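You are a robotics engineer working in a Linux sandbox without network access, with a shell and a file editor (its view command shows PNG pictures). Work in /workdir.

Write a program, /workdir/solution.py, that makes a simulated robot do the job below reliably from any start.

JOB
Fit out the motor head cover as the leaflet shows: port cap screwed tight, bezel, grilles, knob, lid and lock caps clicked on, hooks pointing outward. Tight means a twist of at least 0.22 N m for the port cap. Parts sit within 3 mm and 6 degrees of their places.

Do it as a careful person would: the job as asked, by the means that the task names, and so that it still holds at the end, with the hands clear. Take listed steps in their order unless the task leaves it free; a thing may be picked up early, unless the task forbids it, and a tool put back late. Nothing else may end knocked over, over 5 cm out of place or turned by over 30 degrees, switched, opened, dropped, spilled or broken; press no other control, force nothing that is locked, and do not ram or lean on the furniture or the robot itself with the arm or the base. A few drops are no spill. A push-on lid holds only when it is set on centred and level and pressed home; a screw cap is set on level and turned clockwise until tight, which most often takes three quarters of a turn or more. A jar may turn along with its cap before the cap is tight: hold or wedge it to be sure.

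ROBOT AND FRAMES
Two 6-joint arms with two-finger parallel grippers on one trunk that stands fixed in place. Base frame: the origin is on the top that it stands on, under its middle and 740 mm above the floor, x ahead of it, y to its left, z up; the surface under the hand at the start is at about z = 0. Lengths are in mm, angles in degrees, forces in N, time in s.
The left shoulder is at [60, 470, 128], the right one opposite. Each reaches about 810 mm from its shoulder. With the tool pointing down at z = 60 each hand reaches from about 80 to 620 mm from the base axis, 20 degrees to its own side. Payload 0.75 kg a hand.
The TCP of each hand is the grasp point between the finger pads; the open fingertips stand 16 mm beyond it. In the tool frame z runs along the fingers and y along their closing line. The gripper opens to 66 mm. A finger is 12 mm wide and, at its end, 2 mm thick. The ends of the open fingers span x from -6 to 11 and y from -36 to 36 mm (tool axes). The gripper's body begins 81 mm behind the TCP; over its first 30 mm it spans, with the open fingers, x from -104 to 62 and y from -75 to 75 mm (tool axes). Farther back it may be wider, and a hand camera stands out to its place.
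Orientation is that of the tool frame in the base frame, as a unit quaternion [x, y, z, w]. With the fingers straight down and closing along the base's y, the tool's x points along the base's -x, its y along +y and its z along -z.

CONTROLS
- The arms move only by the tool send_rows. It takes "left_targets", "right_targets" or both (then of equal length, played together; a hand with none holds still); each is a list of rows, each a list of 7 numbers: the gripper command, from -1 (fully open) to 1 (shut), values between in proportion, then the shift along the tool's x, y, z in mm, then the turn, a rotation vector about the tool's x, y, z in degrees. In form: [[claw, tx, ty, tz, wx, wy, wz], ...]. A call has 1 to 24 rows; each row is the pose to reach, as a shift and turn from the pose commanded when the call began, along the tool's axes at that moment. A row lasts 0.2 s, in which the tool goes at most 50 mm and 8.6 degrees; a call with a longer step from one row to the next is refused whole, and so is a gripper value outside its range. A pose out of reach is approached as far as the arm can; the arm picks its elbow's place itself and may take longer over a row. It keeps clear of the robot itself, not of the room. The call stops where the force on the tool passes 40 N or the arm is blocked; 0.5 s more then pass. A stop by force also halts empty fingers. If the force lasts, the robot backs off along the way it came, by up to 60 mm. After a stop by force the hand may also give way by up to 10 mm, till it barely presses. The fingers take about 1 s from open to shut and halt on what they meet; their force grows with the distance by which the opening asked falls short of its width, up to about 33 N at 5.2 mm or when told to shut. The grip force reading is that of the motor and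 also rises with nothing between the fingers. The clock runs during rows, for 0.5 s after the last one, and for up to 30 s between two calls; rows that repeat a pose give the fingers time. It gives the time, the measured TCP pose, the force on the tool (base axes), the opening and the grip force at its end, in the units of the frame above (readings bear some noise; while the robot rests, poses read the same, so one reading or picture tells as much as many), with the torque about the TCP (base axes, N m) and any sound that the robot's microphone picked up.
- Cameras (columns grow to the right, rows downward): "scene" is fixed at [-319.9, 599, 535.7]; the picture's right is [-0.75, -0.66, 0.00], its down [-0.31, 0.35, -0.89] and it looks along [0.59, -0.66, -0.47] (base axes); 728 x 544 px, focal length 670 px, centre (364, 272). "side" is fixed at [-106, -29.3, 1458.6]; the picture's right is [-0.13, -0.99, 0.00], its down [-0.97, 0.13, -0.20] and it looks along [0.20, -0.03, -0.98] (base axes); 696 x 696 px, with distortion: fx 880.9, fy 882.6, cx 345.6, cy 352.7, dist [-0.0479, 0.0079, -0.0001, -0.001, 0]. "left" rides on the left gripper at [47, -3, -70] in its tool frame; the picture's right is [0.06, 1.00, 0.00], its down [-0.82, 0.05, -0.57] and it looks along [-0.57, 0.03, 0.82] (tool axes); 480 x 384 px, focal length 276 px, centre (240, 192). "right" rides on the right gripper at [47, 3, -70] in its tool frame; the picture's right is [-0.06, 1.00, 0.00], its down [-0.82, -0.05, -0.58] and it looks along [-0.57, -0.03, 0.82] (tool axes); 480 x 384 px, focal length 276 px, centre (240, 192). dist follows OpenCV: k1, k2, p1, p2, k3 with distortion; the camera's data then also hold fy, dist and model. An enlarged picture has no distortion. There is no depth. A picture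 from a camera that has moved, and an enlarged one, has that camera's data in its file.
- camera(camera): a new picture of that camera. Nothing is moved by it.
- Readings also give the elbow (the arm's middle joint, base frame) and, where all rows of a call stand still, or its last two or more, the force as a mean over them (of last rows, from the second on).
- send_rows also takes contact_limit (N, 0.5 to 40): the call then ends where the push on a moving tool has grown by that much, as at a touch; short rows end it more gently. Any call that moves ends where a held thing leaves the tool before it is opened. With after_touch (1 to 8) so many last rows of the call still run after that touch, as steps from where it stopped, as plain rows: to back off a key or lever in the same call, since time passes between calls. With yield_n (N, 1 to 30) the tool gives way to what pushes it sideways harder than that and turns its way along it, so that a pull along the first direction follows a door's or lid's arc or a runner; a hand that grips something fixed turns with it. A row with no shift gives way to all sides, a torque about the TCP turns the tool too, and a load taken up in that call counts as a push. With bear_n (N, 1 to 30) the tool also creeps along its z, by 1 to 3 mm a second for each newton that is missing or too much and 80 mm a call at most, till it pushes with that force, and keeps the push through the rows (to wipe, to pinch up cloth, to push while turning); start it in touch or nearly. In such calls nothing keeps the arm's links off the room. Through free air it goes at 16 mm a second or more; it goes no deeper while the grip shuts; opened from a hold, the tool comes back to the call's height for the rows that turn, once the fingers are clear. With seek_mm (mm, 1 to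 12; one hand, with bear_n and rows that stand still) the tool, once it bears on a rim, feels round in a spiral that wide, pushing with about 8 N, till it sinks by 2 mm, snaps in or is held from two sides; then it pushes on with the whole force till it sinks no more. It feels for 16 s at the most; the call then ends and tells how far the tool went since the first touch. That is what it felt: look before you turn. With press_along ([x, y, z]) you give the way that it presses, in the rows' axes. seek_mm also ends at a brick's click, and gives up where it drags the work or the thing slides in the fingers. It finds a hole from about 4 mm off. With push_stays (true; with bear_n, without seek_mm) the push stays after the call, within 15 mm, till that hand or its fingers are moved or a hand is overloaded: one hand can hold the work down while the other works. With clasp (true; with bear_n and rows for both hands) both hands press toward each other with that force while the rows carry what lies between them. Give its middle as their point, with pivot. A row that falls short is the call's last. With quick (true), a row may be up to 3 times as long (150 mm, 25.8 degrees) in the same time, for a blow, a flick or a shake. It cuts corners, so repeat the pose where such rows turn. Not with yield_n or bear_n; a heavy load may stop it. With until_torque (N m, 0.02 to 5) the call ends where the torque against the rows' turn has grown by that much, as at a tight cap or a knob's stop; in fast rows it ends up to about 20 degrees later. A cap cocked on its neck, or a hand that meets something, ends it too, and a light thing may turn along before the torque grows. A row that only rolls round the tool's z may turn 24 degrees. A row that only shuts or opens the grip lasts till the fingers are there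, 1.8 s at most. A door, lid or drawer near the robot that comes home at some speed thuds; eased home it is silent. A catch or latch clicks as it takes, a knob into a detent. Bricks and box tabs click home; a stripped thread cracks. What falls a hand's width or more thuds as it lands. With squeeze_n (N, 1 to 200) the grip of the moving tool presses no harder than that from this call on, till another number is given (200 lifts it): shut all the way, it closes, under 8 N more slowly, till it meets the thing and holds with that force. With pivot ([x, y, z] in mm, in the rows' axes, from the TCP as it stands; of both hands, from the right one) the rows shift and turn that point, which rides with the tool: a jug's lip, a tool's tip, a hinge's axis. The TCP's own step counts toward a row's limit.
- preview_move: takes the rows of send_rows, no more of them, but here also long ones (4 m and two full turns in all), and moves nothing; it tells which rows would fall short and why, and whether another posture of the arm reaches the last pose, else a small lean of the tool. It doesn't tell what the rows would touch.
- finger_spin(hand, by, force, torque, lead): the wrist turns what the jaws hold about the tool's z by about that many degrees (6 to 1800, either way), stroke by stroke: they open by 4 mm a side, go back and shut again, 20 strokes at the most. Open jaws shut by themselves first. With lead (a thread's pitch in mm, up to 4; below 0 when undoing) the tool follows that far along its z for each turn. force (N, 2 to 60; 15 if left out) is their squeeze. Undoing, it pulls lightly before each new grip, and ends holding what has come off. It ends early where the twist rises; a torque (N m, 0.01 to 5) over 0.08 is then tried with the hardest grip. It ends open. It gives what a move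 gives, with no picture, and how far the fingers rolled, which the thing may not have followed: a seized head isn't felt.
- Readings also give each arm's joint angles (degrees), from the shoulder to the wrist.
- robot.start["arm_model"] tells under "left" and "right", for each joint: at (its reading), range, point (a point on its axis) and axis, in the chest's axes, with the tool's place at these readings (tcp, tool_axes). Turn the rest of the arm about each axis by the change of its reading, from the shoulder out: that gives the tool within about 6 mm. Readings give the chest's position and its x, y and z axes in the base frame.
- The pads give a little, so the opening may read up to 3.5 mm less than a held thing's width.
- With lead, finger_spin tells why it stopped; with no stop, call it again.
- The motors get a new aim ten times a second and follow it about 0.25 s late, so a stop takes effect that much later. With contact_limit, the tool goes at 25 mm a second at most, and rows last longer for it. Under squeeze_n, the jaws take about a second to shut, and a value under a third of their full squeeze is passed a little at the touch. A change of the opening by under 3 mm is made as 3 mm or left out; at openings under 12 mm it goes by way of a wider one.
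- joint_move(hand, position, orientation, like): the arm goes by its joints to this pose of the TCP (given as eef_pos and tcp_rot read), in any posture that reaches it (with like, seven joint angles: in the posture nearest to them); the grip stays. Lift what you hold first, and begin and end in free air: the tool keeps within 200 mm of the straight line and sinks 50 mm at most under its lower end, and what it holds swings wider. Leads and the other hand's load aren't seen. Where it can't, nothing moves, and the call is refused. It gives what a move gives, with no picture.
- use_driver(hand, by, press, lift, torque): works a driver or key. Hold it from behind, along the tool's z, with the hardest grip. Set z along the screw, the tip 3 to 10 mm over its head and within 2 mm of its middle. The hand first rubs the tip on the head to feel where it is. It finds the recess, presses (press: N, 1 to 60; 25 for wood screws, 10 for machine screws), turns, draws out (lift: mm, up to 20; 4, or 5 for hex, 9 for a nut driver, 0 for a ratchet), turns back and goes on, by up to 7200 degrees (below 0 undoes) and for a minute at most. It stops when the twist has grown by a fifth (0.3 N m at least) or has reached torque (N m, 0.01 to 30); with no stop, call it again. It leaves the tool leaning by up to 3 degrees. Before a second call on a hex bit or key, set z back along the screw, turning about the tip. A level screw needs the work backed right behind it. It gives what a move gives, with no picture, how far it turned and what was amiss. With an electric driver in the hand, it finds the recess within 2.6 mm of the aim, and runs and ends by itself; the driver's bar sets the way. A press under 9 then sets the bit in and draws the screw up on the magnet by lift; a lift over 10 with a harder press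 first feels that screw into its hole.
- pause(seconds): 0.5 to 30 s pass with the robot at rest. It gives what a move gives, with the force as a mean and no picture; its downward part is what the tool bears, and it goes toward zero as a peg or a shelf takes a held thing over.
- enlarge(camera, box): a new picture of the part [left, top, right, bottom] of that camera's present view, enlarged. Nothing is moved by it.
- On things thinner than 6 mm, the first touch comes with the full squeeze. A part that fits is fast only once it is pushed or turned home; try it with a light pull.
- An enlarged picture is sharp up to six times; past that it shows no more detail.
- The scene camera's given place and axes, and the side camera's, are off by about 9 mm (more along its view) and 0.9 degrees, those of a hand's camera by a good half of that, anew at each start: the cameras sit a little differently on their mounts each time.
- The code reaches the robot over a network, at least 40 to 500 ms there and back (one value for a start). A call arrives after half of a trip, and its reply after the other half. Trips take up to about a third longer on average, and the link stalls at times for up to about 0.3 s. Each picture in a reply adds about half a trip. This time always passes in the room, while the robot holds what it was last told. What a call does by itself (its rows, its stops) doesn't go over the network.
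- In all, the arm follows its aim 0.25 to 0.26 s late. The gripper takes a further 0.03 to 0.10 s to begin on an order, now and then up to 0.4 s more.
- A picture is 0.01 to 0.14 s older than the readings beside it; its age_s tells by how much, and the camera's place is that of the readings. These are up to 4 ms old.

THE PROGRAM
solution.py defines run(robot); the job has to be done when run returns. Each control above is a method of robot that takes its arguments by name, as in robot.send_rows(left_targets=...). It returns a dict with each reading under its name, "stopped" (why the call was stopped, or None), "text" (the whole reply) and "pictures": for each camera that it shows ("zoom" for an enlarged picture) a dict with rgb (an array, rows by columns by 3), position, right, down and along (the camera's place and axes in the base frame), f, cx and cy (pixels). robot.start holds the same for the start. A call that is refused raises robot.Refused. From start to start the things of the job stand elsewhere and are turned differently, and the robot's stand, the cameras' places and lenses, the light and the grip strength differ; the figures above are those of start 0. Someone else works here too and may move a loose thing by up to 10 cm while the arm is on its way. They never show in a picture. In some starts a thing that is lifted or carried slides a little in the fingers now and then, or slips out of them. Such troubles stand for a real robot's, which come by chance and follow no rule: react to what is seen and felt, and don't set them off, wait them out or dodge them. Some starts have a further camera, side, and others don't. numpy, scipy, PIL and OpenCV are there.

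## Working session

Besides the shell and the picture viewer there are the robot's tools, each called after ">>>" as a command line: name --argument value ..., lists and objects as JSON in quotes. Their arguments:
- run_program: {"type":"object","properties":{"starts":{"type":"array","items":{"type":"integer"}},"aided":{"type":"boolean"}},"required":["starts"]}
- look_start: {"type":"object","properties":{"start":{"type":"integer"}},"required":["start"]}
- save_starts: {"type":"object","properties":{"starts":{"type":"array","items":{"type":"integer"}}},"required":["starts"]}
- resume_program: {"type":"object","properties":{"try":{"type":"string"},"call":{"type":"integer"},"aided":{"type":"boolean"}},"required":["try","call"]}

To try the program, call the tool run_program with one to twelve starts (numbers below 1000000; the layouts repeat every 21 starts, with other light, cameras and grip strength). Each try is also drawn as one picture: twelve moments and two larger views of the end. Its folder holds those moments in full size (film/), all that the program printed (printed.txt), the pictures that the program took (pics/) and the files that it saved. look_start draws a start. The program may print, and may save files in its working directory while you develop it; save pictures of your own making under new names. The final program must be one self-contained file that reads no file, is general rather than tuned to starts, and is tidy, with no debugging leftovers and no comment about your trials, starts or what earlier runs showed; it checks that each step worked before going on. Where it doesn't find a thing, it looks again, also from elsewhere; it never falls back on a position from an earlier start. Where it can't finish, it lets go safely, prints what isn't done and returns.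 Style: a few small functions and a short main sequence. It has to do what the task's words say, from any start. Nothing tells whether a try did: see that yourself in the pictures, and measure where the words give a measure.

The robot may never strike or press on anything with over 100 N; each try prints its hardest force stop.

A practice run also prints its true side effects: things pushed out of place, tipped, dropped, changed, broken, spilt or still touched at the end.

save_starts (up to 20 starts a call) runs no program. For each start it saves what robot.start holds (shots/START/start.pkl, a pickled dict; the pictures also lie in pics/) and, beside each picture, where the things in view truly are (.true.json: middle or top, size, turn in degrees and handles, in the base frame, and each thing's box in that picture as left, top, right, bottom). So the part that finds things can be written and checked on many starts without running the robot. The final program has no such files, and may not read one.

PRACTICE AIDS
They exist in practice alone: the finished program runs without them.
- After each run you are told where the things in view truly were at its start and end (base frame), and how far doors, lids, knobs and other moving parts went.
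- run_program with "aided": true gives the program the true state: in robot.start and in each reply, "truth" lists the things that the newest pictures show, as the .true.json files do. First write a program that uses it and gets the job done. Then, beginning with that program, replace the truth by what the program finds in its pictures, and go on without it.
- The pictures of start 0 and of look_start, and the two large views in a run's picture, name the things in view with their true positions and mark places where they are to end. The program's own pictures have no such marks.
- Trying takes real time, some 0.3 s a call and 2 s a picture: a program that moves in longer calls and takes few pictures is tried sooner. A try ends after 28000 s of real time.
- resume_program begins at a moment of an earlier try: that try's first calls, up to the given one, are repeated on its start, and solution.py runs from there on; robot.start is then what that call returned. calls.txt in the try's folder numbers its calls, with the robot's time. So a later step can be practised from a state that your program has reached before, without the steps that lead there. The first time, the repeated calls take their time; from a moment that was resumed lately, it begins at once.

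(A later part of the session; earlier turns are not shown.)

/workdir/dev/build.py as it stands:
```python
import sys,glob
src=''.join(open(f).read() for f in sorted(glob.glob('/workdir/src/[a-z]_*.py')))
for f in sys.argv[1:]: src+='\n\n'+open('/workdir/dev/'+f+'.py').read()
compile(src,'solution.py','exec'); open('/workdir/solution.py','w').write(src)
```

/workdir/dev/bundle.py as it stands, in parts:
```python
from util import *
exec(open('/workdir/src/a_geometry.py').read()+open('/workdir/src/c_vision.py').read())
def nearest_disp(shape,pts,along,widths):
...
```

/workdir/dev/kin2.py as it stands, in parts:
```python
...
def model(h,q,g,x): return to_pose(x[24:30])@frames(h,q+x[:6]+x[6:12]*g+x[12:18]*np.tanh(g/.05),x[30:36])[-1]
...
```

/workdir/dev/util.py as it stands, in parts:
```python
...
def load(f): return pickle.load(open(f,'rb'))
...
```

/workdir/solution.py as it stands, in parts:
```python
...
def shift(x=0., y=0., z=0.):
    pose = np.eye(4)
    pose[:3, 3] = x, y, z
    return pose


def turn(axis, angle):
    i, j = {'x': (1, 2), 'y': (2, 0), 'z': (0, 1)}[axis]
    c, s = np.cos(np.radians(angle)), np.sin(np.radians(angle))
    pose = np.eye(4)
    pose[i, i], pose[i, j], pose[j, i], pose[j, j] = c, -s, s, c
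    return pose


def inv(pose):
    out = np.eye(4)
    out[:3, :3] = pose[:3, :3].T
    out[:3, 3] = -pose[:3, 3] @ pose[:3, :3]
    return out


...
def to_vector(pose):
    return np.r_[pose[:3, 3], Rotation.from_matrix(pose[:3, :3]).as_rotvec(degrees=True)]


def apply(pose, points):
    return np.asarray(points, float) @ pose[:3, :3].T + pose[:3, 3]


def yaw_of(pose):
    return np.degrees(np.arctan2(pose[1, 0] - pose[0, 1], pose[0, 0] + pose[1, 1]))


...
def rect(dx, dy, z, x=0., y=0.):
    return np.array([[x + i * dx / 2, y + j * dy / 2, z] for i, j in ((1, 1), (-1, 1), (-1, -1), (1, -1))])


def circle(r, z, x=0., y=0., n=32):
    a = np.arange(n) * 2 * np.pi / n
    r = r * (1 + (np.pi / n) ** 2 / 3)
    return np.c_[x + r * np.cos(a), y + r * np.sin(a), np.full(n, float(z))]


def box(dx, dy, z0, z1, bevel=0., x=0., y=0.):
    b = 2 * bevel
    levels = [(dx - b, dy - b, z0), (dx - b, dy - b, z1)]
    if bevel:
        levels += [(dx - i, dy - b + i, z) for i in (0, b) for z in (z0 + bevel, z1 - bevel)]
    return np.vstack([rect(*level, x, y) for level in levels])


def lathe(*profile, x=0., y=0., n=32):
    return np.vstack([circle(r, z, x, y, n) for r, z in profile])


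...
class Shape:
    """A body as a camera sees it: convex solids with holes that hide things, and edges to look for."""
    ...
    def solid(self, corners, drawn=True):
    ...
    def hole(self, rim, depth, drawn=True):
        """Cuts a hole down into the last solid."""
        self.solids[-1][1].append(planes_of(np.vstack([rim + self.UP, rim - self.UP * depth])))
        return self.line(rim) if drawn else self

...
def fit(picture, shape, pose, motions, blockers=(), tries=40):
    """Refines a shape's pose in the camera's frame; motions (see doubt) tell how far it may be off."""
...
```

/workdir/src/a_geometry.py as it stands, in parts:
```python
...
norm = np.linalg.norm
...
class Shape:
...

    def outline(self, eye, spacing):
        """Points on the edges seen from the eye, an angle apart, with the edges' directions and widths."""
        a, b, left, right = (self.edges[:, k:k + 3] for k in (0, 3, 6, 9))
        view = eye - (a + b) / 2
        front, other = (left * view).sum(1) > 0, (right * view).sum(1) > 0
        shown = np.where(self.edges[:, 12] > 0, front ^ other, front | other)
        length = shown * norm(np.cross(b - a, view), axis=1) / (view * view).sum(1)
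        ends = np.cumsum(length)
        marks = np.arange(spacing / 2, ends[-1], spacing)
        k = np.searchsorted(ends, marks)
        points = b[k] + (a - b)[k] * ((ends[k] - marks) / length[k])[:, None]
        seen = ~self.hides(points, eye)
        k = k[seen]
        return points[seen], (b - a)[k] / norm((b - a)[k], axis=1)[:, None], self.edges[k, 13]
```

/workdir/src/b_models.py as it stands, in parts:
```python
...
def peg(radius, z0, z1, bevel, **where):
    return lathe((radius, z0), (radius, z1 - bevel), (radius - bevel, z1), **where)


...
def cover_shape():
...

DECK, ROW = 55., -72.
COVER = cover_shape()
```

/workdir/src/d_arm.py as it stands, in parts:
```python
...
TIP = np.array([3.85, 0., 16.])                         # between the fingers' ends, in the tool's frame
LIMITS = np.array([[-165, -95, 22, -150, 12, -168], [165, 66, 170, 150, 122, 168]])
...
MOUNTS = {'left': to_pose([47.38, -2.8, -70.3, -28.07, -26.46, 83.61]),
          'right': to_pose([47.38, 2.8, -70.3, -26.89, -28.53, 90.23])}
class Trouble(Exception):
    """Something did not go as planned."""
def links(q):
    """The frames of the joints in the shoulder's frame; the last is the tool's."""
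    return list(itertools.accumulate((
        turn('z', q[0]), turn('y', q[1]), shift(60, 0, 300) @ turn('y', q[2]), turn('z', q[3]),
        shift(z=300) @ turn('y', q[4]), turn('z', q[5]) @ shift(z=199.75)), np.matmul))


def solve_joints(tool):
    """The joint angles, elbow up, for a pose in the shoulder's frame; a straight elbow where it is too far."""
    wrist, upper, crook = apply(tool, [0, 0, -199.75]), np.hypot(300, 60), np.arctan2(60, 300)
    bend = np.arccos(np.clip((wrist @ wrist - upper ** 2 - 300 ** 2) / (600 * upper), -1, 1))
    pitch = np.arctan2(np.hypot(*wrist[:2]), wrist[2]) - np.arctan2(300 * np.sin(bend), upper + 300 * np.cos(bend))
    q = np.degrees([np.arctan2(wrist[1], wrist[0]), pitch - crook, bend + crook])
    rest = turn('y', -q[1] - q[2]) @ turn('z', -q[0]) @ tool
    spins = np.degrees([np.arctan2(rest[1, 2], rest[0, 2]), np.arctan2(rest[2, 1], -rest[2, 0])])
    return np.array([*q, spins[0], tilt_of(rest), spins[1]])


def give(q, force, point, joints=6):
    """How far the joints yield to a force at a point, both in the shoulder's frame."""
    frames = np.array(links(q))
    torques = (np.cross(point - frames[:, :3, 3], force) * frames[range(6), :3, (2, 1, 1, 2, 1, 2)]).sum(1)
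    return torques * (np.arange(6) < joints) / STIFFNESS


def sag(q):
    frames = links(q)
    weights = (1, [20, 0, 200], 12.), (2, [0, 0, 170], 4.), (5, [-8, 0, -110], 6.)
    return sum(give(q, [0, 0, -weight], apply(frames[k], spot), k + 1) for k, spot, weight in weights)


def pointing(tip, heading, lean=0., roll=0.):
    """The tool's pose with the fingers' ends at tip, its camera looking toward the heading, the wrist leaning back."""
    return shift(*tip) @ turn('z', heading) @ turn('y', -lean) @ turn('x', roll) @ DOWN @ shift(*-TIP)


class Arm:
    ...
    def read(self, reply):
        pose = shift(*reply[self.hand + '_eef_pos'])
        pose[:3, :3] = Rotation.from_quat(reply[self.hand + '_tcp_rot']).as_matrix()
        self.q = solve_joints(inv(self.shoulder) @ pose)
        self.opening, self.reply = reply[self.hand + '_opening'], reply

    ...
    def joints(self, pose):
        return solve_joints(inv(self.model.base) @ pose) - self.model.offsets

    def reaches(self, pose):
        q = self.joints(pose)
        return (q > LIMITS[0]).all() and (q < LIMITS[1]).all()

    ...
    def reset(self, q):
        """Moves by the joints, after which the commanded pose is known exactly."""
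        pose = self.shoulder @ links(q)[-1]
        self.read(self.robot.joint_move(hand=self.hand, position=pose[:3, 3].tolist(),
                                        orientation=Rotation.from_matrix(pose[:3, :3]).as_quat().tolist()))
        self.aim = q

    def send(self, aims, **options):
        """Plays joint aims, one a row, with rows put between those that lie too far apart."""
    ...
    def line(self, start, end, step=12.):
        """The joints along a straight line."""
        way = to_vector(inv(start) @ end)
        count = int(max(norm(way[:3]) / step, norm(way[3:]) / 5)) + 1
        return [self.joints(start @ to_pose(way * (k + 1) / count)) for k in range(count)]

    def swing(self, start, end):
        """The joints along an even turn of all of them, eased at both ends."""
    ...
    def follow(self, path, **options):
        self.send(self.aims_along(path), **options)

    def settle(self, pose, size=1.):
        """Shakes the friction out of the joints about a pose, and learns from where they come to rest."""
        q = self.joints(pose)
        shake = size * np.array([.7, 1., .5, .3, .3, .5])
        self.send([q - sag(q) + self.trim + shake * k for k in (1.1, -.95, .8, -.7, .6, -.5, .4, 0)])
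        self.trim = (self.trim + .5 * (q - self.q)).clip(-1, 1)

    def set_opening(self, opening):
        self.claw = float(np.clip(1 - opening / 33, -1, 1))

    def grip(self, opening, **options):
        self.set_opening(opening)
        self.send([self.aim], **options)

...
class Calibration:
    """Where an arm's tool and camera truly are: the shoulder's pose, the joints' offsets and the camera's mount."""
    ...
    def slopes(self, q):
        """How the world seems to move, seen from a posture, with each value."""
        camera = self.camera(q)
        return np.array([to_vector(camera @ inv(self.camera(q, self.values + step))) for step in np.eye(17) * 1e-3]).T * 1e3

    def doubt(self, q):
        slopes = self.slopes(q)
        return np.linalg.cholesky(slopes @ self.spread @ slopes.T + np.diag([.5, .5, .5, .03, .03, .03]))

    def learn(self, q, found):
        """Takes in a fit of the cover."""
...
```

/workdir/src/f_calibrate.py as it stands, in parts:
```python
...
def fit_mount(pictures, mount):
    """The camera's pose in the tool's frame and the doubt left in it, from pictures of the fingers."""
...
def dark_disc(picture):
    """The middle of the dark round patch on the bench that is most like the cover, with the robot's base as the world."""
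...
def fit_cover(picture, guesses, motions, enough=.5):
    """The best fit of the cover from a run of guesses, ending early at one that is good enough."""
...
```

View /workdir/pics/m.png

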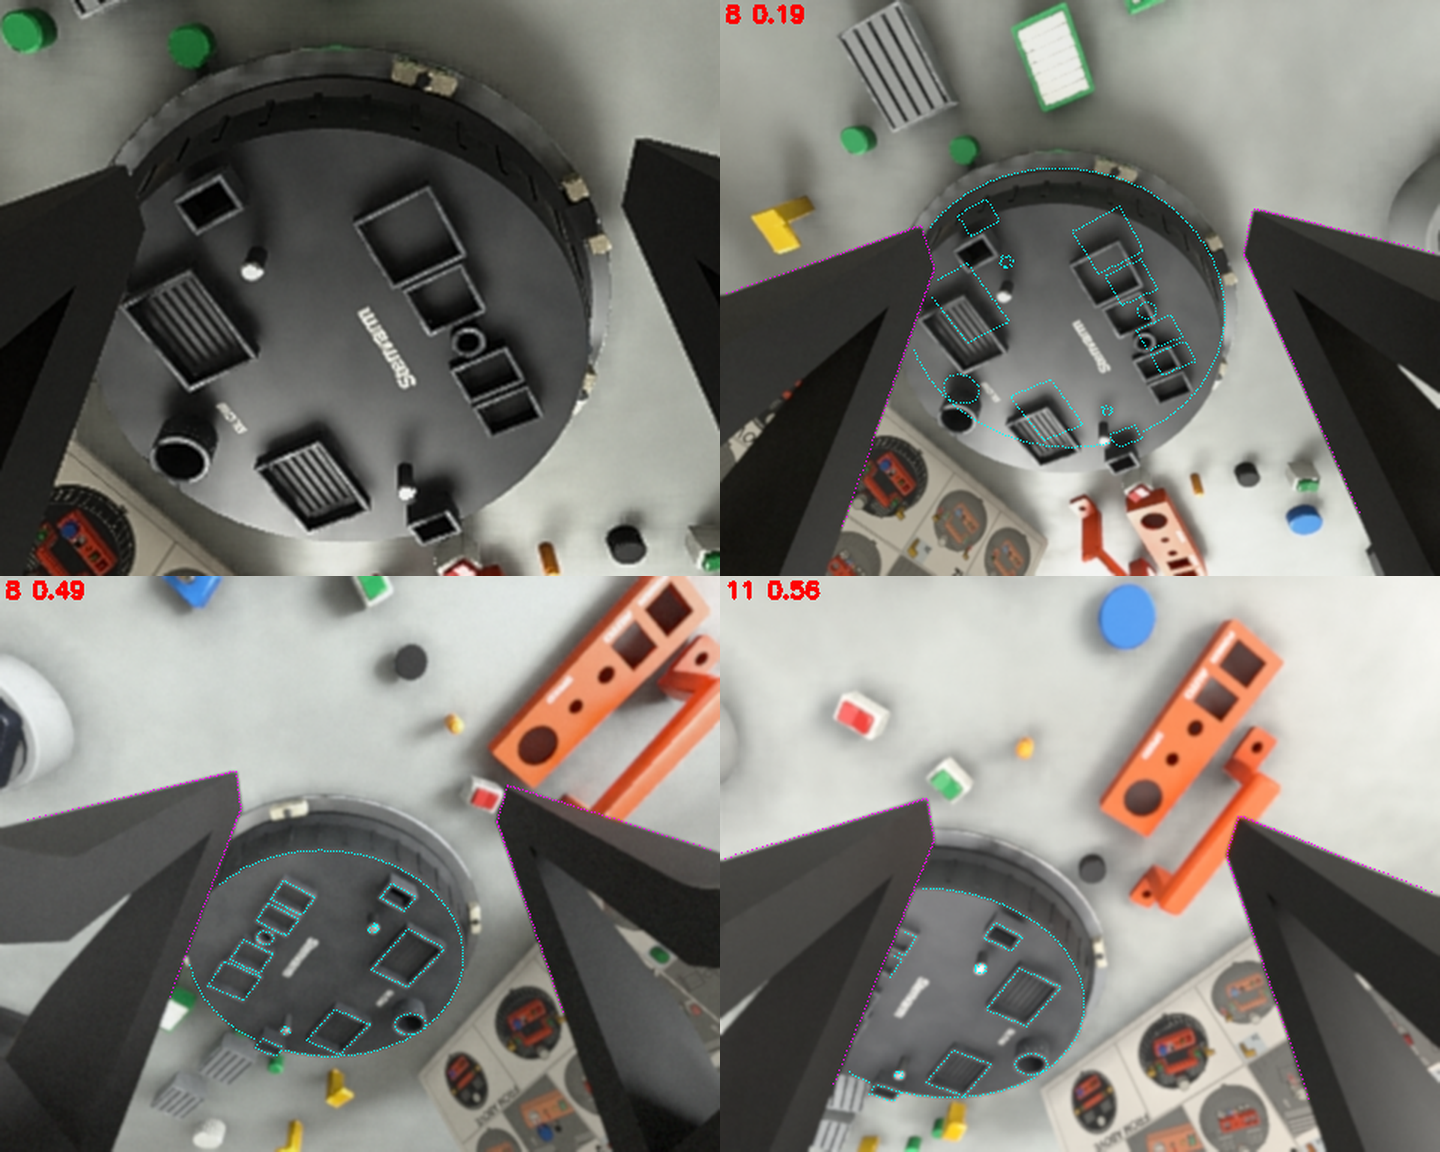

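```bash
cd /workdir && python3 - <<'E'
s=open('src/a_geometry.py').read()
s=s.replace('''    def outline(self''','''    def distance(self, points, most=60.):
        """How far each point is outside at the least, holes taken as filled."""
        gaps = np.full(len(points), most)
        for planes, _, centre, radius in self.solids:
            near = norm(points - centre, axis=1) < radius + most
            gaps[near] = np.minimum(gaps[near], (points[near] @ planes[:, :3].T + planes[:, 3]).max(1))
        return gaps

    def outline(self''')
open('src/a_geometry.py','w').write(s)
s=open('src/d_arm.py').read()
s=s.replace("np.clip((wrist @ wrist - upper ** 2 - 300 ** 2) / (600 * upper), -1, 1)","np.clip((wrist @ wrist - upper ** 2 - 300 ** 2) / (600 * upper), -1, .965)")
s=s.replace("a straight elbow where it is too far","as near as may be where it is too far")
s=s.replace("        return (q > LIMITS[0]).all() and (q < LIMITS[1]).all()","        return (q > LIMITS[0]).all() and (q < LIMITS[1]).all() and q[2] + self.model.offsets[2] > 27")
open('src/d_arm.py','w').write(s)
E
grep -n "solve_joints" src/*.py
```

```text
src/d_arm.py:25:def solve_joints(tool):
src/d_arm.py:66:        self.q = solve_joints(inv(self.shoulder) @ pose)
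src/d_arm.py:74:        return solve_joints(inv(self.model.base) @ pose) - self.model.offsets
src/d_arm.py:150:        picture.q = self.q = solve_joints(inv(self.shoulder) @ picture.pose @ inv(MOUNTS[self.hand]))
```

```bash
cd /workdir && python3 - <<'E'
s=open('src/d_arm.py').read()
s=s.replace("def solve_joints(tool):","def solve_joints(tool, stretch=1.):").replace("-1, .965)","-1, stretch)")
s=s.replace("solve_joints(inv(self.model.base) @ pose) -","solve_joints(inv(self.model.base) @ pose, .965) -")
open('src/d_arm.py','w').write(s)
s=open('src/b_models.py').read()
s=s.replace('''DECK, ROW = 55., -72.
COVER = cover_shape()
''','''def switch_shape():
    shape = Shape().solid(box(28, 20, 0, 20, 1))
    for side in (1, -1):
        shape.solid(apply(shift(5 * side, 0, 26) @ turn('y', -10 * side), box(11.2, 14.8, -5, 0, 1)))
    return shape


def outlet_shape():
    shape = Shape().solid(box(36, 36, 0, 16, 1.2)).solid(peg(16, 16, 30, 1.2))
    return shape.line(circle(2.4, 30, 0, 9.5, 12)).line(circle(2.4, 30, 0, -9.5, 12))


def grille_shape():
    shape = Shape().solid(box(50, 66, 0, 24, .4))
    for x in (-15.75, -5.25, 5.25, 15.75):
        shape.line(rect(7.3, 61.5, 24, x))
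    return shape


def bezel_shape():
    shape = Shape().solid(box(50, 162, 0, 21, .4))
    for rim in (rect(28.8, 20.8, 21, 0, 63), rect(28.8, 20.8, 21, 0, 35), circle(6.4, 21, 0, 11, 20),
                circle(5.4, 21, 0, -17, 20), circle(16.4, 21, 0, -55)):
        shape.hole(rim, 25)
    return shape


def handle_shape():
    shape = Shape().solid(box(23.6, 131.6, 42.3, 60, 3.6))
    for side in (1, -1):
        shape.solid(box(20, 14, 2, 46, 1.5, 0, 58.6 * side))
        shape.solid(box(24, 28, 0, 8, .3, 0, 79 * side)).hole(circle(5.2, 8, 0, 80 * side, 20), 12)
    return shape


@dataclass(eq=False)
class Kind:
    name: str
    shape: Shape
    width: float        # between the fingers, which close along its x
    grip: float         # the height at which the fingers' ends take it
    period: float       # the turn after which it looks the same; 0 for a round part


DECK, ROW = 55., -72.
COVER = cover_shape()
COVER_BODY = Shape().solid(lathe((152, 0), (150, 20), (140, DECK - 4), (135, DECK))).solid(lathe((164, 0), (164, 18)))
SEAL = Kind('seal', Shape().solid(peg(23, 0, 9, .8)).hole(circle(17.3, 9), 12), 46, 3, 0)
CAP = Kind('port cap', Shape().solid(peg(21.5, 0, 22, 1.5)), 43, 9, 0)
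FILTER = Kind('filter', Shape().solid(box(39, 55, 0, 20, .8)).line(rect(33.5, 49.5, 20)), 39, 14, 180)
GRILLE = Kind('grille', grille_shape(), 50, 12, 180)
RED_SWITCH = Kind('red switch', switch_shape(), 28, 14, 180)
GREEN_SWITCH = Kind('green switch', switch_shape(), 28, 14, 180)
LENS = Kind('lens', Shape().solid(lathe((6, 0), (6, 21), (3.6, 23.3), (.1, 24))), 12, 15, 0)
CONTROLLER = Kind('controller', Shape().solid(box(28, 26, 0, 16, 1.1)).solid(peg(5, 16, 21, .8, n=20))
                  .solid(peg(3, 21, 32, .8, n=20)), 28, 12, 180)
OUTLET = Kind('outlet', outlet_shape(), 36, 12, 180)
BEZEL = Kind('bezel', bezel_shape(), 50, 11, 360)
KNOB = Kind('knob', Shape().solid(peg(12.6, 0, 16, 1.5)), 25, 7, 0)
LID = Kind('lid', Shape().solid(peg(19.5, 0, 14, 1.5)), 39, 6, 0)
HANDLE = Kind('handle', handle_shape(), 24, 49, 180)
LOCK = Kind('lock cap', Shape().solid(peg(10, 0, 18, 1.5)), 20, 9, 0)
HOOK = Kind('hook', Shape().solid(box(22, 14, 0, 42, 1.3)).solid(box(21.5, 22, 35, 41.95, 1.3, 0, -15)), 22, 28, 360)
''')
open('src/b_models.py','w').write(s)
E
cat > src/e_world.py <<'E'


# ---------------------------------------------------------------- moving among things

@dataclass(eq=False)
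class Thing:
    kind: Kind
    pose: np.ndarray
    fitted: bool = False


@functools.lru_cache
def hand_balls(opening):
    """The hand as balls (x, y, z, radius) in the tool's frame."""
    balls = [(0, y, -108, 28) for y in range(-50, 51, 25)] + [(-45, 0, -108, 28), (-78, 0, -108, 30), (50, 0, -84, 18),
                                                              (35, 0, -110, 28), (0, 0, -150, 38), (0, 0, -200, 38)]
    for z in (16, 11, 5, -2, -10, -20, -30, -45, -60, -75):
        x0, x1, y0, y1 = (np.interp(z, (-47, -30, 16), edge) for edge in
                          ((-25, -17.1, -1.2), (31, 18.7, 8.9), (5.5, 4.2, 0), (24, 19.5, 2)))
        balls += [(x, side * (y + opening / 2), z, 0)
                  for x in np.linspace(x0, x1, 4) for y in (y0, y1) for side in (1, -1)]
    return np.array(balls, float)


class World:
    """What is known of the things on the bench."""

    def __init__(self):
        self.things = []
        self.fixtures = {'cover': (COVER_BODY, np.eye(4)), 'sockets': (COVER, np.eye(4))}

    def bodies(self, but=None):
        return [*self.fixtures.values(), *((thing.kind.shape, thing.pose) for thing in self.things if thing is not but)]

    def clearance(self, points, radii=0., but=None):
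        return min((shape.distance(apply(inv(pose), points), 70.) - radii).min() for shape, pose in self.bodies(but))

    def hand_clearance(self, tool, opening, but=None):
        balls = hand_balls(round(opening))
        return self.clearance(apply(tool, balls[:, :3]), balls[:, 3], but)


def raised(pose, height):
    return shift(z=max(0., height - apply(pose, TIP)[2])) @ pose


def route(arm, world, goal, opening, load=None, grasp=None, margin=12.):
    """The lowest path, straight up, across and straight down, on which the hand and its load keep clear."""
    start, best = arm.tool, (-np.inf, [])
    for height in range(int(min(apply(start, TIP)[2], apply(goal, TIP)[2])), 330, 15):
        first, last = raised(start, height), raised(goal, height)
        across, room = arm.swing(first, last), np.inf
        for q in np.linspace(arm.joints(first), across[-1], 2 * len(across) + 1):
            tool = arm.model.tool(q)
            room = min(room, world.hand_clearance(tool, opening, load), apply(tool, TIP)[2])
            if load:
                points = apply(tool @ inv(grasp), load.kind.shape.corners)
                room = min(room, world.clearance(points, 0, load), points[:, 2].min())
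            if room < min(best[0], margin):
                break
        if room > best[0] + 1 or room >= margin:
            best = room, arm.line(start, first, 20)[:-1] + [arm.joints(first)] + across + arm.line(last, goal, 20)
        if room >= margin:
            break
    return best[1]
E
cat >> src/f_calibrate.py <<'E'


def polar(arm, bearing, radius, height, lean):
    """A pose of the tool by its place round the shoulder; a positive bearing leads toward the other arm."""
    return arm.model.base @ turn('z', -arm.side * bearing) @ pointing([radius, 0, height - 128], 0, lean)


def calibrate_mount(arm):
    for bearing in (5, 25, 45):
        arm.follow(arm.swing(arm.tool, polar(arm, bearing, 270, 200, -25)))
        pictures = []
        for opening in (6, 30, 66):
            arm.grip(opening)
            pictures.append(arm.look())
        mount, mount_doubt, score = fit_mount(pictures, MOUNTS[arm.hand])
        if score > .35:
            arm.model = Calibration(arm.shoulder, mount, mount_doubt)
            return
    raise Trouble('the fingers cannot be made out in the hand camera')


def find_cover(arm):
    """Puts the arm's model into the cover's frame."""
    scatter = np.random.default_rng(0).normal(size=(90, 3)) * np.linspace([8, 8, 8], [30, 30, 25], 90)
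    for bearing, radius in (60, 330), (48, 330), (72, 300), (60, 240):
        arm.follow(arm.swing(arm.tool, polar(arm, bearing, radius, 260, -5)))
        picture = arm.look()
        middle = inv(picture.pose) @ shift(*dark_disc(picture))
        found = fit_cover(picture, (middle @ shift(x, y) @ turn('z', yaw) for x, y, yaw in scatter),
                          doubt([8, 8, 8, 2, 2, 5], shift(z=DECK)))
        if found.score > .4:
            cover = picture.pose @ found.pose
            level = shift(*cover[:2, 3]) @ turn('z', yaw_of(cover))
            arm.model = Calibration(inv(level) @ arm.shoulder, *arm.model.first[1:])
            arm.model.learn(picture.q, found)
            return
    raise Trouble('the cover was not found')


def sight_cover(arm, picture, blockers=()):
    """Improves the arm's model by what a picture shows of the cover, and gives the fit."""
    found = fit(picture, COVER, inv(picture.pose), arm.model.doubt(picture.q), [picture.fingers, *blockers], 120)
    if found.score > .42 and found.count > 150:
        arm.model.learn(picture.q, found)
    return found


def calibrate_joints(arm, world):
    """Looks at the cover from the postures that tell most about the joints' offsets."""
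    random, views = np.random.default_rng(1), []
    for x, y, distance, heading, lean, roll in random.uniform(*np.array([[-70, -70, 170, -75, -25, -25],
                                                                         [70, 70, 280, 75, 30, 25]]), (3000, 6)):
        tool = pointing([0, 0, 0], arm.bearing(np.zeros(2)) + heading, lean, roll)
        tool = shift(*[x, y, DECK] - apply(tool @ arm.model.mount, [0, -.15 * distance, distance])) @ tool
        if len(views) < 120 and arm.reaches(tool) and apply(tool, TIP)[2] > 130 and world.hand_clearance(tool, 66) > 30:
            views.append((tool, np.linalg.solve(doubt([.2] * 3 + [.1] * 3, tool), arm.model.slopes(arm.joints(tool)))))
    for _ in range(min(16, len(views))):
        gains = [np.linalg.slogdet(np.eye(6) + slopes @ arm.model.spread @ slopes.T)[1] for _, slopes in views]
        tool, _ = views.pop(np.argsort(gains)[-1 if len(arm.model.sights) > 1 else len(gains) // 8])
        arm.follow(route(arm, world, tool, 66, margin=25))
        sight_cover(arm, arm.look())
        if len(arm.model.sights) == 9:
            return
    raise Trouble('the cover could not be measured')
E
cat > dev/hooks.py <<'E'
import pickle,time,traceback,builtins
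np.set_printoptions(precision=2,suppress=True,linewidth=220)
LOG=open('log.txt','w'); T0=time.time(); DATA={}
def print(*a): builtins.print(*a,file=LOG,flush=True)
def dump(name,x): pickle.dump(x,open(name+'.pkl','wb'))
class Spy:
    def __init__(s,robot): s.r=robot; s.n=0; s.start=robot.start; s.Refused=robot.Refused; s.truth={}; s.note(robot.start)
    def note(s,r):
        s.last=r
    def __getattr__(s,name):
        def call(**k):
            r=getattr(s.r,name)(**k); s.n+=1; s.note(r)
            extra={k:v for k,v in r.items() if not k.startswith(('left_','right_','chest')) and k not in('t','text','pictures','truth','taken') and v}
            if extra and name!='preview_move': print(f'  [{s.n}] {name}',extra)
            return r
        return call
_look=Arm.look
def look(self,window=None):
    p=_look(self,window); p.n=self.robot.n
    d=dict(next(iter(self.robot.last['pictures'].values()))); d['rgb']=cv2.imencode('.png',d['rgb'])[1]
    dump('p%04d'%p.n,dict(data=d,hand=self.hand,q=p.q,pose=p.pose,opening=p.opening,mount=self.model.mount,truth=self.robot.last.get('truth'),tag=DATA.get('tag'),
        things=[(t.kind.name,t.pose,t.fitted) for t in DATA['world'].things] if 'world' in DATA else []))
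    return p
Arm.look=look
_sight=sight_cover
def sight_cover(arm,picture,*a,**k):
    f=_sight(arm,picture,*a,**k); T=picture.pose@inv(arm.model.mount); e=to_vector(shift(*-T[:3,3])@inv(f.pose)@inv(picture.pose)@shift(*T[:3,3]))
    print(f'  [{picture.n}] cover {f.score:.2f} n={f.count}',e); return f
E
cat > dev/x2.py <<'E'
NAMES={'red rocker switch':RED_SWITCH,'green rocker switch':GREEN_SWITCH,'pilot lens':LENS,'speed controller':CONTROLLER,'tool outlet':OUTLET,'port seal':SEAL,'cover handle':HANDLE,'exhaust filter':FILTER,'cord hook':HOOK,'switch bezel':BEZEL,'speed knob':KNOB,'outlet lid':LID,'port cap':CAP,'exhaust grille':GRILLE}
def run(robot):
    robot=Spy(robot); world=World(); arms=[Arm(robot,h) for h in('left','right')]
    world.fixtures['leaflet']=(Shape().solid(np.vstack([rect(200,700,0,270),rect(50,700,320,330)])),np.eye(4))
    for a in arms:
        a.reset(a.joints(shift(z=20)@a.tool)); calibrate_mount(a)
    jid=[]
    for a in arms:
        find_cover(a)
        base=a.model.base@inv(a.shoulder)
        world.fixtures['pole']=(Shape().solid(lathe((60,0),(60,600),n=12)),base)
        calibrate_joints(a,world); print(a.hand,to_vector(a.model.base),a.model.offsets,a.model.values[11:],time.time()-T0)
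        rng=np.random.default_rng(0); DATA['tag']='cover'
        for k in range(8):
            for _ in range(500):
                p=pointing([rng.uniform(-80,100),rng.uniform(-100,100),rng.uniform(95,110)],-90*a.side,rng.uniform(0,30))
                if a.reaches(shift(z=20)@p): break
            a.follow(route(a,world,p,66)); a.settle(p); jid.append(('settle',a.hand,a.aim,a.q,a.reply)); print('settle',(a.tool-p)[:3,3],a.trim)
            sight_cover(a,a.look())
        DATA['tag']='leaf'
        for tip,hd,ln in(([60,150*a.side,230],-35*a.side,5),([150,330*a.side,200],-70*a.side,10),([40,60*a.side,200],-10*a.side,15)):
            p=pointing(tip,hd,ln)
            if a.reaches(p): a.follow(route(a,world,p,66)); a.look()
        DATA['tag']='pole'
        for b,r,z,ln in((85,250,150,20),(65,330,150,10),(20,170,120,-20),(20,450,120,0),(20,300,300,-20),(20,300,120,30)):
            p=polar(a,b,r,z,ln); a.follow(route(a,world,p,66)); a.settle(p); jid.append(('settle',a.hand,a.aim,a.q,a.reply)); a.look()
        # press on the deck
        a.set_opening(0); DATA['tag']='press'
        for ln,hd in((0,0),(25,0),(20,50)):
            p=pointing([-38,105*a.side,DECK+10],a.bearing(np.array([-38,105*a.side]))+hd*a.side,ln)
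            if not a.reaches(p): continue
            try:
                a.follow(route(a,world,p,0)); a.settle(p); p=shift(z=-10)@p; a.follow(a.line(a.tool,p,3)); q=a.joints(p)
                for F in(2,5,10,15,20,25,10,0):
                    new=q-sag(q)+a.trim+give(q,[0,0,-F],apply(links(q)[-1],TIP))
                    a.send([(a.aim+new)/2,new,new,new]); jid.append(('press',a.hand,a.aim,a.q,a.reply))
                    print('press',ln,hd,F,apply(a.tool,TIP)-apply(p,TIP),a.q-q,a.reply[a.hand+'_ft_force'],a.reply[a.hand+'_moment'])
                    if F in(5,25):
                        pic=a.look(); f=fit(pic,COVER,inv(pic.pose),doubt([2,2,2,1,1,1],a.tool),[pic.fingers]); print('   seen tip',apply(inv(f.pose)@inv(a.model.mount),TIP)-apply(p,TIP),'%.2f'%f.score,f.count)
            except Trouble as e: print('trouble',e)
            a.follow(a.line(a.tool,shift(z=40)@p))
        a.set_opening(66); a.follow(route(a,world,polar(a,5,270,200,-25),66))
    dump('jid',[(*j[:4],j[4][j[1]+'_ft_force'],j[4][j[1]+'_moment']) for j in jid]); dump('bases',[a.model.base for a in arms]); print(time.time()-T0)
E
python3 dev/build.py hooks x2 && python3 -c "
import time;t=time.time()
import solution;print(time.time()-t)"
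```

```text
1.0232951641082764
```

>>> run_program --starts '[2,8,11]'

```text
start 2: the program crashed; ended at 117 s after 77 calls; force stops 0; side effects: none; picture: runs/010_start2/film.png
truly, at the start (base frame, mm): red rocker switch middle [119.0, 150.0, 14.0], turned -120.0 degrees; green rocker switch middle [29.0, 141.0, 14.0], turned -91.0 degrees; pilot lens middle [184.0, 129.0, 12.0], turned -61.0 degrees; speed controller middle [37.0, 189.0, 16.0], turned -72.0 degrees; tool outlet middle [33.0, 269.0, 15.0], turned -81.0 degrees; port seal middle [10.0, -332.0, 5.0], turned -126.0 degrees; cover handle middle [362.0, 227.0, 30.0], turned -82.0 degrees; exhaust filter middle [37.0, -146.0, 10.0], turned -103.0 degrees; cord hook middle [452.0, -176.0, 21.0], turned 66.0 degrees; exhaust filter middle [93.0, -323.0, 10.0], turned -123.0 degrees; cord hook middle [345.0, -280.0, 21.0], turned -119.0 degrees; switch bezel middle [282.0, 254.0, 11.0], turned -87.0 degrees; speed knob middle [101.0, 239.0, 8.0], turned -118.0 degrees; outlet lid middle [198.0, 314.0, 7.0], turned -96.0 degrees; port cap middle [269.0, -484.0, 11.0], turned -62.0 degrees; exhaust grille middle [222.0, -283.0, 12.0], turned -85.0 degrees
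truly, at the end (base frame, mm): red rocker switch middle [119.0, 150.0, 14.0], turned -120.0 degrees; green rocker switch middle [29.0, 141.0, 14.0], turned -91.0 degrees; pilot lens middle [184.0, 129.0, 12.0], turned -61.0 degrees; speed controller middle [37.0, 189.0, 16.0], turned -72.0 degrees; tool outlet middle [33.0, 269.0, 15.0], turned -81.0 degrees; port seal middle [10.0, -332.0, 5.0], turned -126.0 degrees; cover handle middle [362.0, 227.0, 30.0], turned -82.0 degrees; exhaust filter middle [37.0, -146.0, 10.0], turned -103.0 degrees; cord hook middle [452.0, -176.0, 21.0], turned 66.0 degrees; exhaust filter middle [93.0, -323.0, 10.0], turned -123.0 degrees; cord hook middle [345.0, -280.0, 21.0], turned -119.0 degrees; switch bezel middle [282.0, 254.0, 11.0], turned -87.0 degrees; speed knob middle [101.0, 239.0, 8.0], turned -118.0 degrees; outlet lid middle [198.0, 314.0, 7.0], turned -96.0 degrees; port cap middle [269.0, -484.0, 11.0], turned -62.0 degrees; exhaust grille middle [222.0, -283.0, 12.0], turned -85.0 degrees
Traceback (most recent call last):
  File "solution.py", line 839, in run
    p=polar(a,b,r,z,ln); a.follow(route(a,world,p,66)); a.settle(p); jid.append(('settle',a.hand,a.aim,a.q,a.reply)); a.look()
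                         ~~~~~~~~^^^^^^^^^^^^^^^^^^^^^
  File "solution.py", line 540, in follow
    self.send(self.aims_along(path), **options)
    ~~~~~~~~~^^^^^^^^^^^^^^^^^^^^^^^^^^^^^^^^^^
  File "solution.py", line 517, in send
    raise Trouble(self.reply['stopped'] or 'a move fell short')
<run_path>.Trouble: a move fell short

start 8: the program crashed; ended at 122 s after 78 calls; force stops 0; side effects: none; picture: runs/010_start8/film.png
truly, at the start (base frame, mm): red rocker switch middle [365.0, 166.0, 14.0], turned -74.0 degrees; green rocker switch middle [196.0, 241.0, 14.0], turned -116.0 degrees; pilot lens middle [305.0, 199.0, 12.0], turned -86.0 degrees; speed controller middle [91.0, 174.0, 16.0], turned -99.0 degrees; tool outlet middle [132.0, 242.0, 15.0], turned -84.0 degrees; port seal middle [221.0, -422.0, 5.0], turned -81.0 degrees; cover handle middle [439.0, 260.0, 30.0], turned -86.0 degrees; exhaust filter middle [152.0, -272.0, 10.0], turned -99.0 degrees; cord hook middle [479.0, -249.0, 21.0], turned 78.0 degrees; exhaust filter middle [233.0, -247.0, 10.0], turned -98.0 degrees; cord hook middle [487.0, -408.0, 21.0], turned -121.0 degrees; switch bezel middle [375.0, 278.0, 11.0], turned -94.0 degrees; speed knob middle [250.0, 215.0, 8.0], turned -128.0 degrees; outlet lid middle [215.0, 324.0, 7.0], turned -122.0 degrees; port cap middle [385.0, -480.0, 11.0], turned -64.0 degrees; exhaust grille middle [332.0, -294.0, 12.0], turned -96.0 degrees
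truly, at the end (base frame, mm): red rocker switch middle [365.0, 166.0, 14.0], turned -74.0 degrees; green rocker switch middle [196.0, 241.0, 14.0], turned -116.0 degrees; pilot lens middle [305.0, 199.0, 12.0], turned -86.0 degrees; speed controller middle [91.0, 174.0, 16.0], turned -99.0 degrees; tool outlet middle [132.0, 242.0, 15.0], turned -84.0 degrees; port seal middle [221.0, -422.0, 5.0], turned -81.0 degrees; cover handle middle [439.0, 260.0, 30.0], turned -86.0 degrees; exhaust filter middle [152.0, -272.0, 10.0], turned -99.0 degrees; cord hook middle [479.0, -249.0, 21.0], turned 78.0 degrees; exhaust filter middle [233.0, -247.0, 10.0], turned -98.0 degrees; cord hook middle [487.0, -408.0, 21.0], turned -121.0 degrees; switch bezel middle [375.0, 278.0, 11.0], turned -94.0 degrees; speed knob middle [250.0, 215.0, 8.0], turned -128.0 degrees; outlet lid middle [215.0, 324.0, 7.0], turned -122.0 degrees; port cap middle [385.0, -480.0, 11.0], turned -64.0 degrees; exhaust grille middle [332.0, -294.0, 12.0], turned -96.0 degrees
Traceback (most recent call last):
  File "solution.py", line 839, in run
    p=polar(a,b,r,z,ln); a.follow(route(a,world,p,66)); a.settle(p); jid.append(('settle',a.hand,a.aim,a.q,a.reply)); a.look()
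                                                        ~~~~~~~~^^^
  File "solution.py", line 546, in settle
    self.send([q - sag(q) + self.trim + shake * k for k in (1.1, -.95, .8, -.7, .6, -.5, .4, 0)])
    ~~~~~~~~~^^^^^^^^^^^^^^^^^^^^^^^^^^^^^^^^^^^^^^^^^^^^^^^^^^^^^^^^^^^^^^^^^^^^^^^^^^^^^^^^^^^^
  File "solution.py", line 517, in send
    raise Trouble(self.reply['stopped'] or 'a move fell short')
<run_path>.Trouble: a move fell short

start 11: the program ran to its end; ended at 375 s after 232 calls; force stops 0; side effects: none; picture: runs/010_start11/film.png
truly, at the start (base frame, mm): red rocker switch middle [119.0, 95.0, 14.0], turned -89.0 degrees; green rocker switch middle [194.0, 86.0, 14.0], turned -106.0 degrees; pilot lens middle [229.0, 142.0, 12.0], turned -100.0 degrees; speed controller middle [149.0, 251.0, 16.0], turned -74.0 degrees; tool outlet middle [72.0, 227.0, 15.0], turned -129.0 degrees; port seal middle [219.0, -517.0, 5.0], turned -57.0 degrees; cover handle middle [392.0, 168.0, 30.0], turned -85.0 degrees; exhaust filter middle [78.0, -223.0, 10.0], turned -118.0 degrees; cord hook middle [401.0, -299.0, 21.0], turned 98.0 degrees; exhaust filter middle [158.0, -372.0, 10.0], turned -73.0 degrees; cord hook middle [341.0, -442.0, 21.0], turned -56.0 degrees; switch bezel middle [328.0, 219.0, 11.0], turned -88.0 degrees; speed knob middle [338.0, 82.0, 8.0], turned -114.0 degrees; outlet lid middle [241.0, 257.0, 7.0], turned -63.0 degrees; port cap middle [311.0, -509.0, 11.0], turned -125.0 degrees; exhaust grille middle [265.0, -319.0, 12.0], turned -76.0 degrees
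truly, at the end (base frame, mm): red rocker switch middle [119.0, 95.0, 14.0], turned -89.0 degrees; green rocker switch middle [194.0, 86.0, 14.0], turned -106.0 degrees; pilot lens middle [229.0, 142.0, 12.0], turned -100.0 degrees; speed controller middle [149.0, 251.0, 16.0], turned -74.0 degrees; tool outlet middle [72.0, 227.0, 15.0], turned -129.0 degrees; port seal middle [219.0, -517.0, 5.0], turned -57.0 degrees; cover handle middle [392.0, 168.0, 30.0], turned -85.0 degrees; exhaust filter middle [78.0, -223.0, 10.0], turned -118.0 degrees; cord hook middle [401.0, -299.0, 21.0], turned 98.0 degrees; exhaust filter middle [158.0, -372.0, 10.0], turned -73.0 degrees; cord hook middle [341.0, -442.0, 21.0], turned -56.0 degrees; switch bezel middle [328.0, 219.0, 11.0], turned -88.0 degrees; speed knob middle [338.0, 82.0, 8.0], turned -114.0 degrees; outlet lid middle [241.0, 257.0, 7.0], turned -63.0 degrees; port cap middle [311.0, -509.0, 11.0], turned -125.0 degrees; exhaust grille middle [265.0, -319.0, 12.0], turned -76.0 degrees
```

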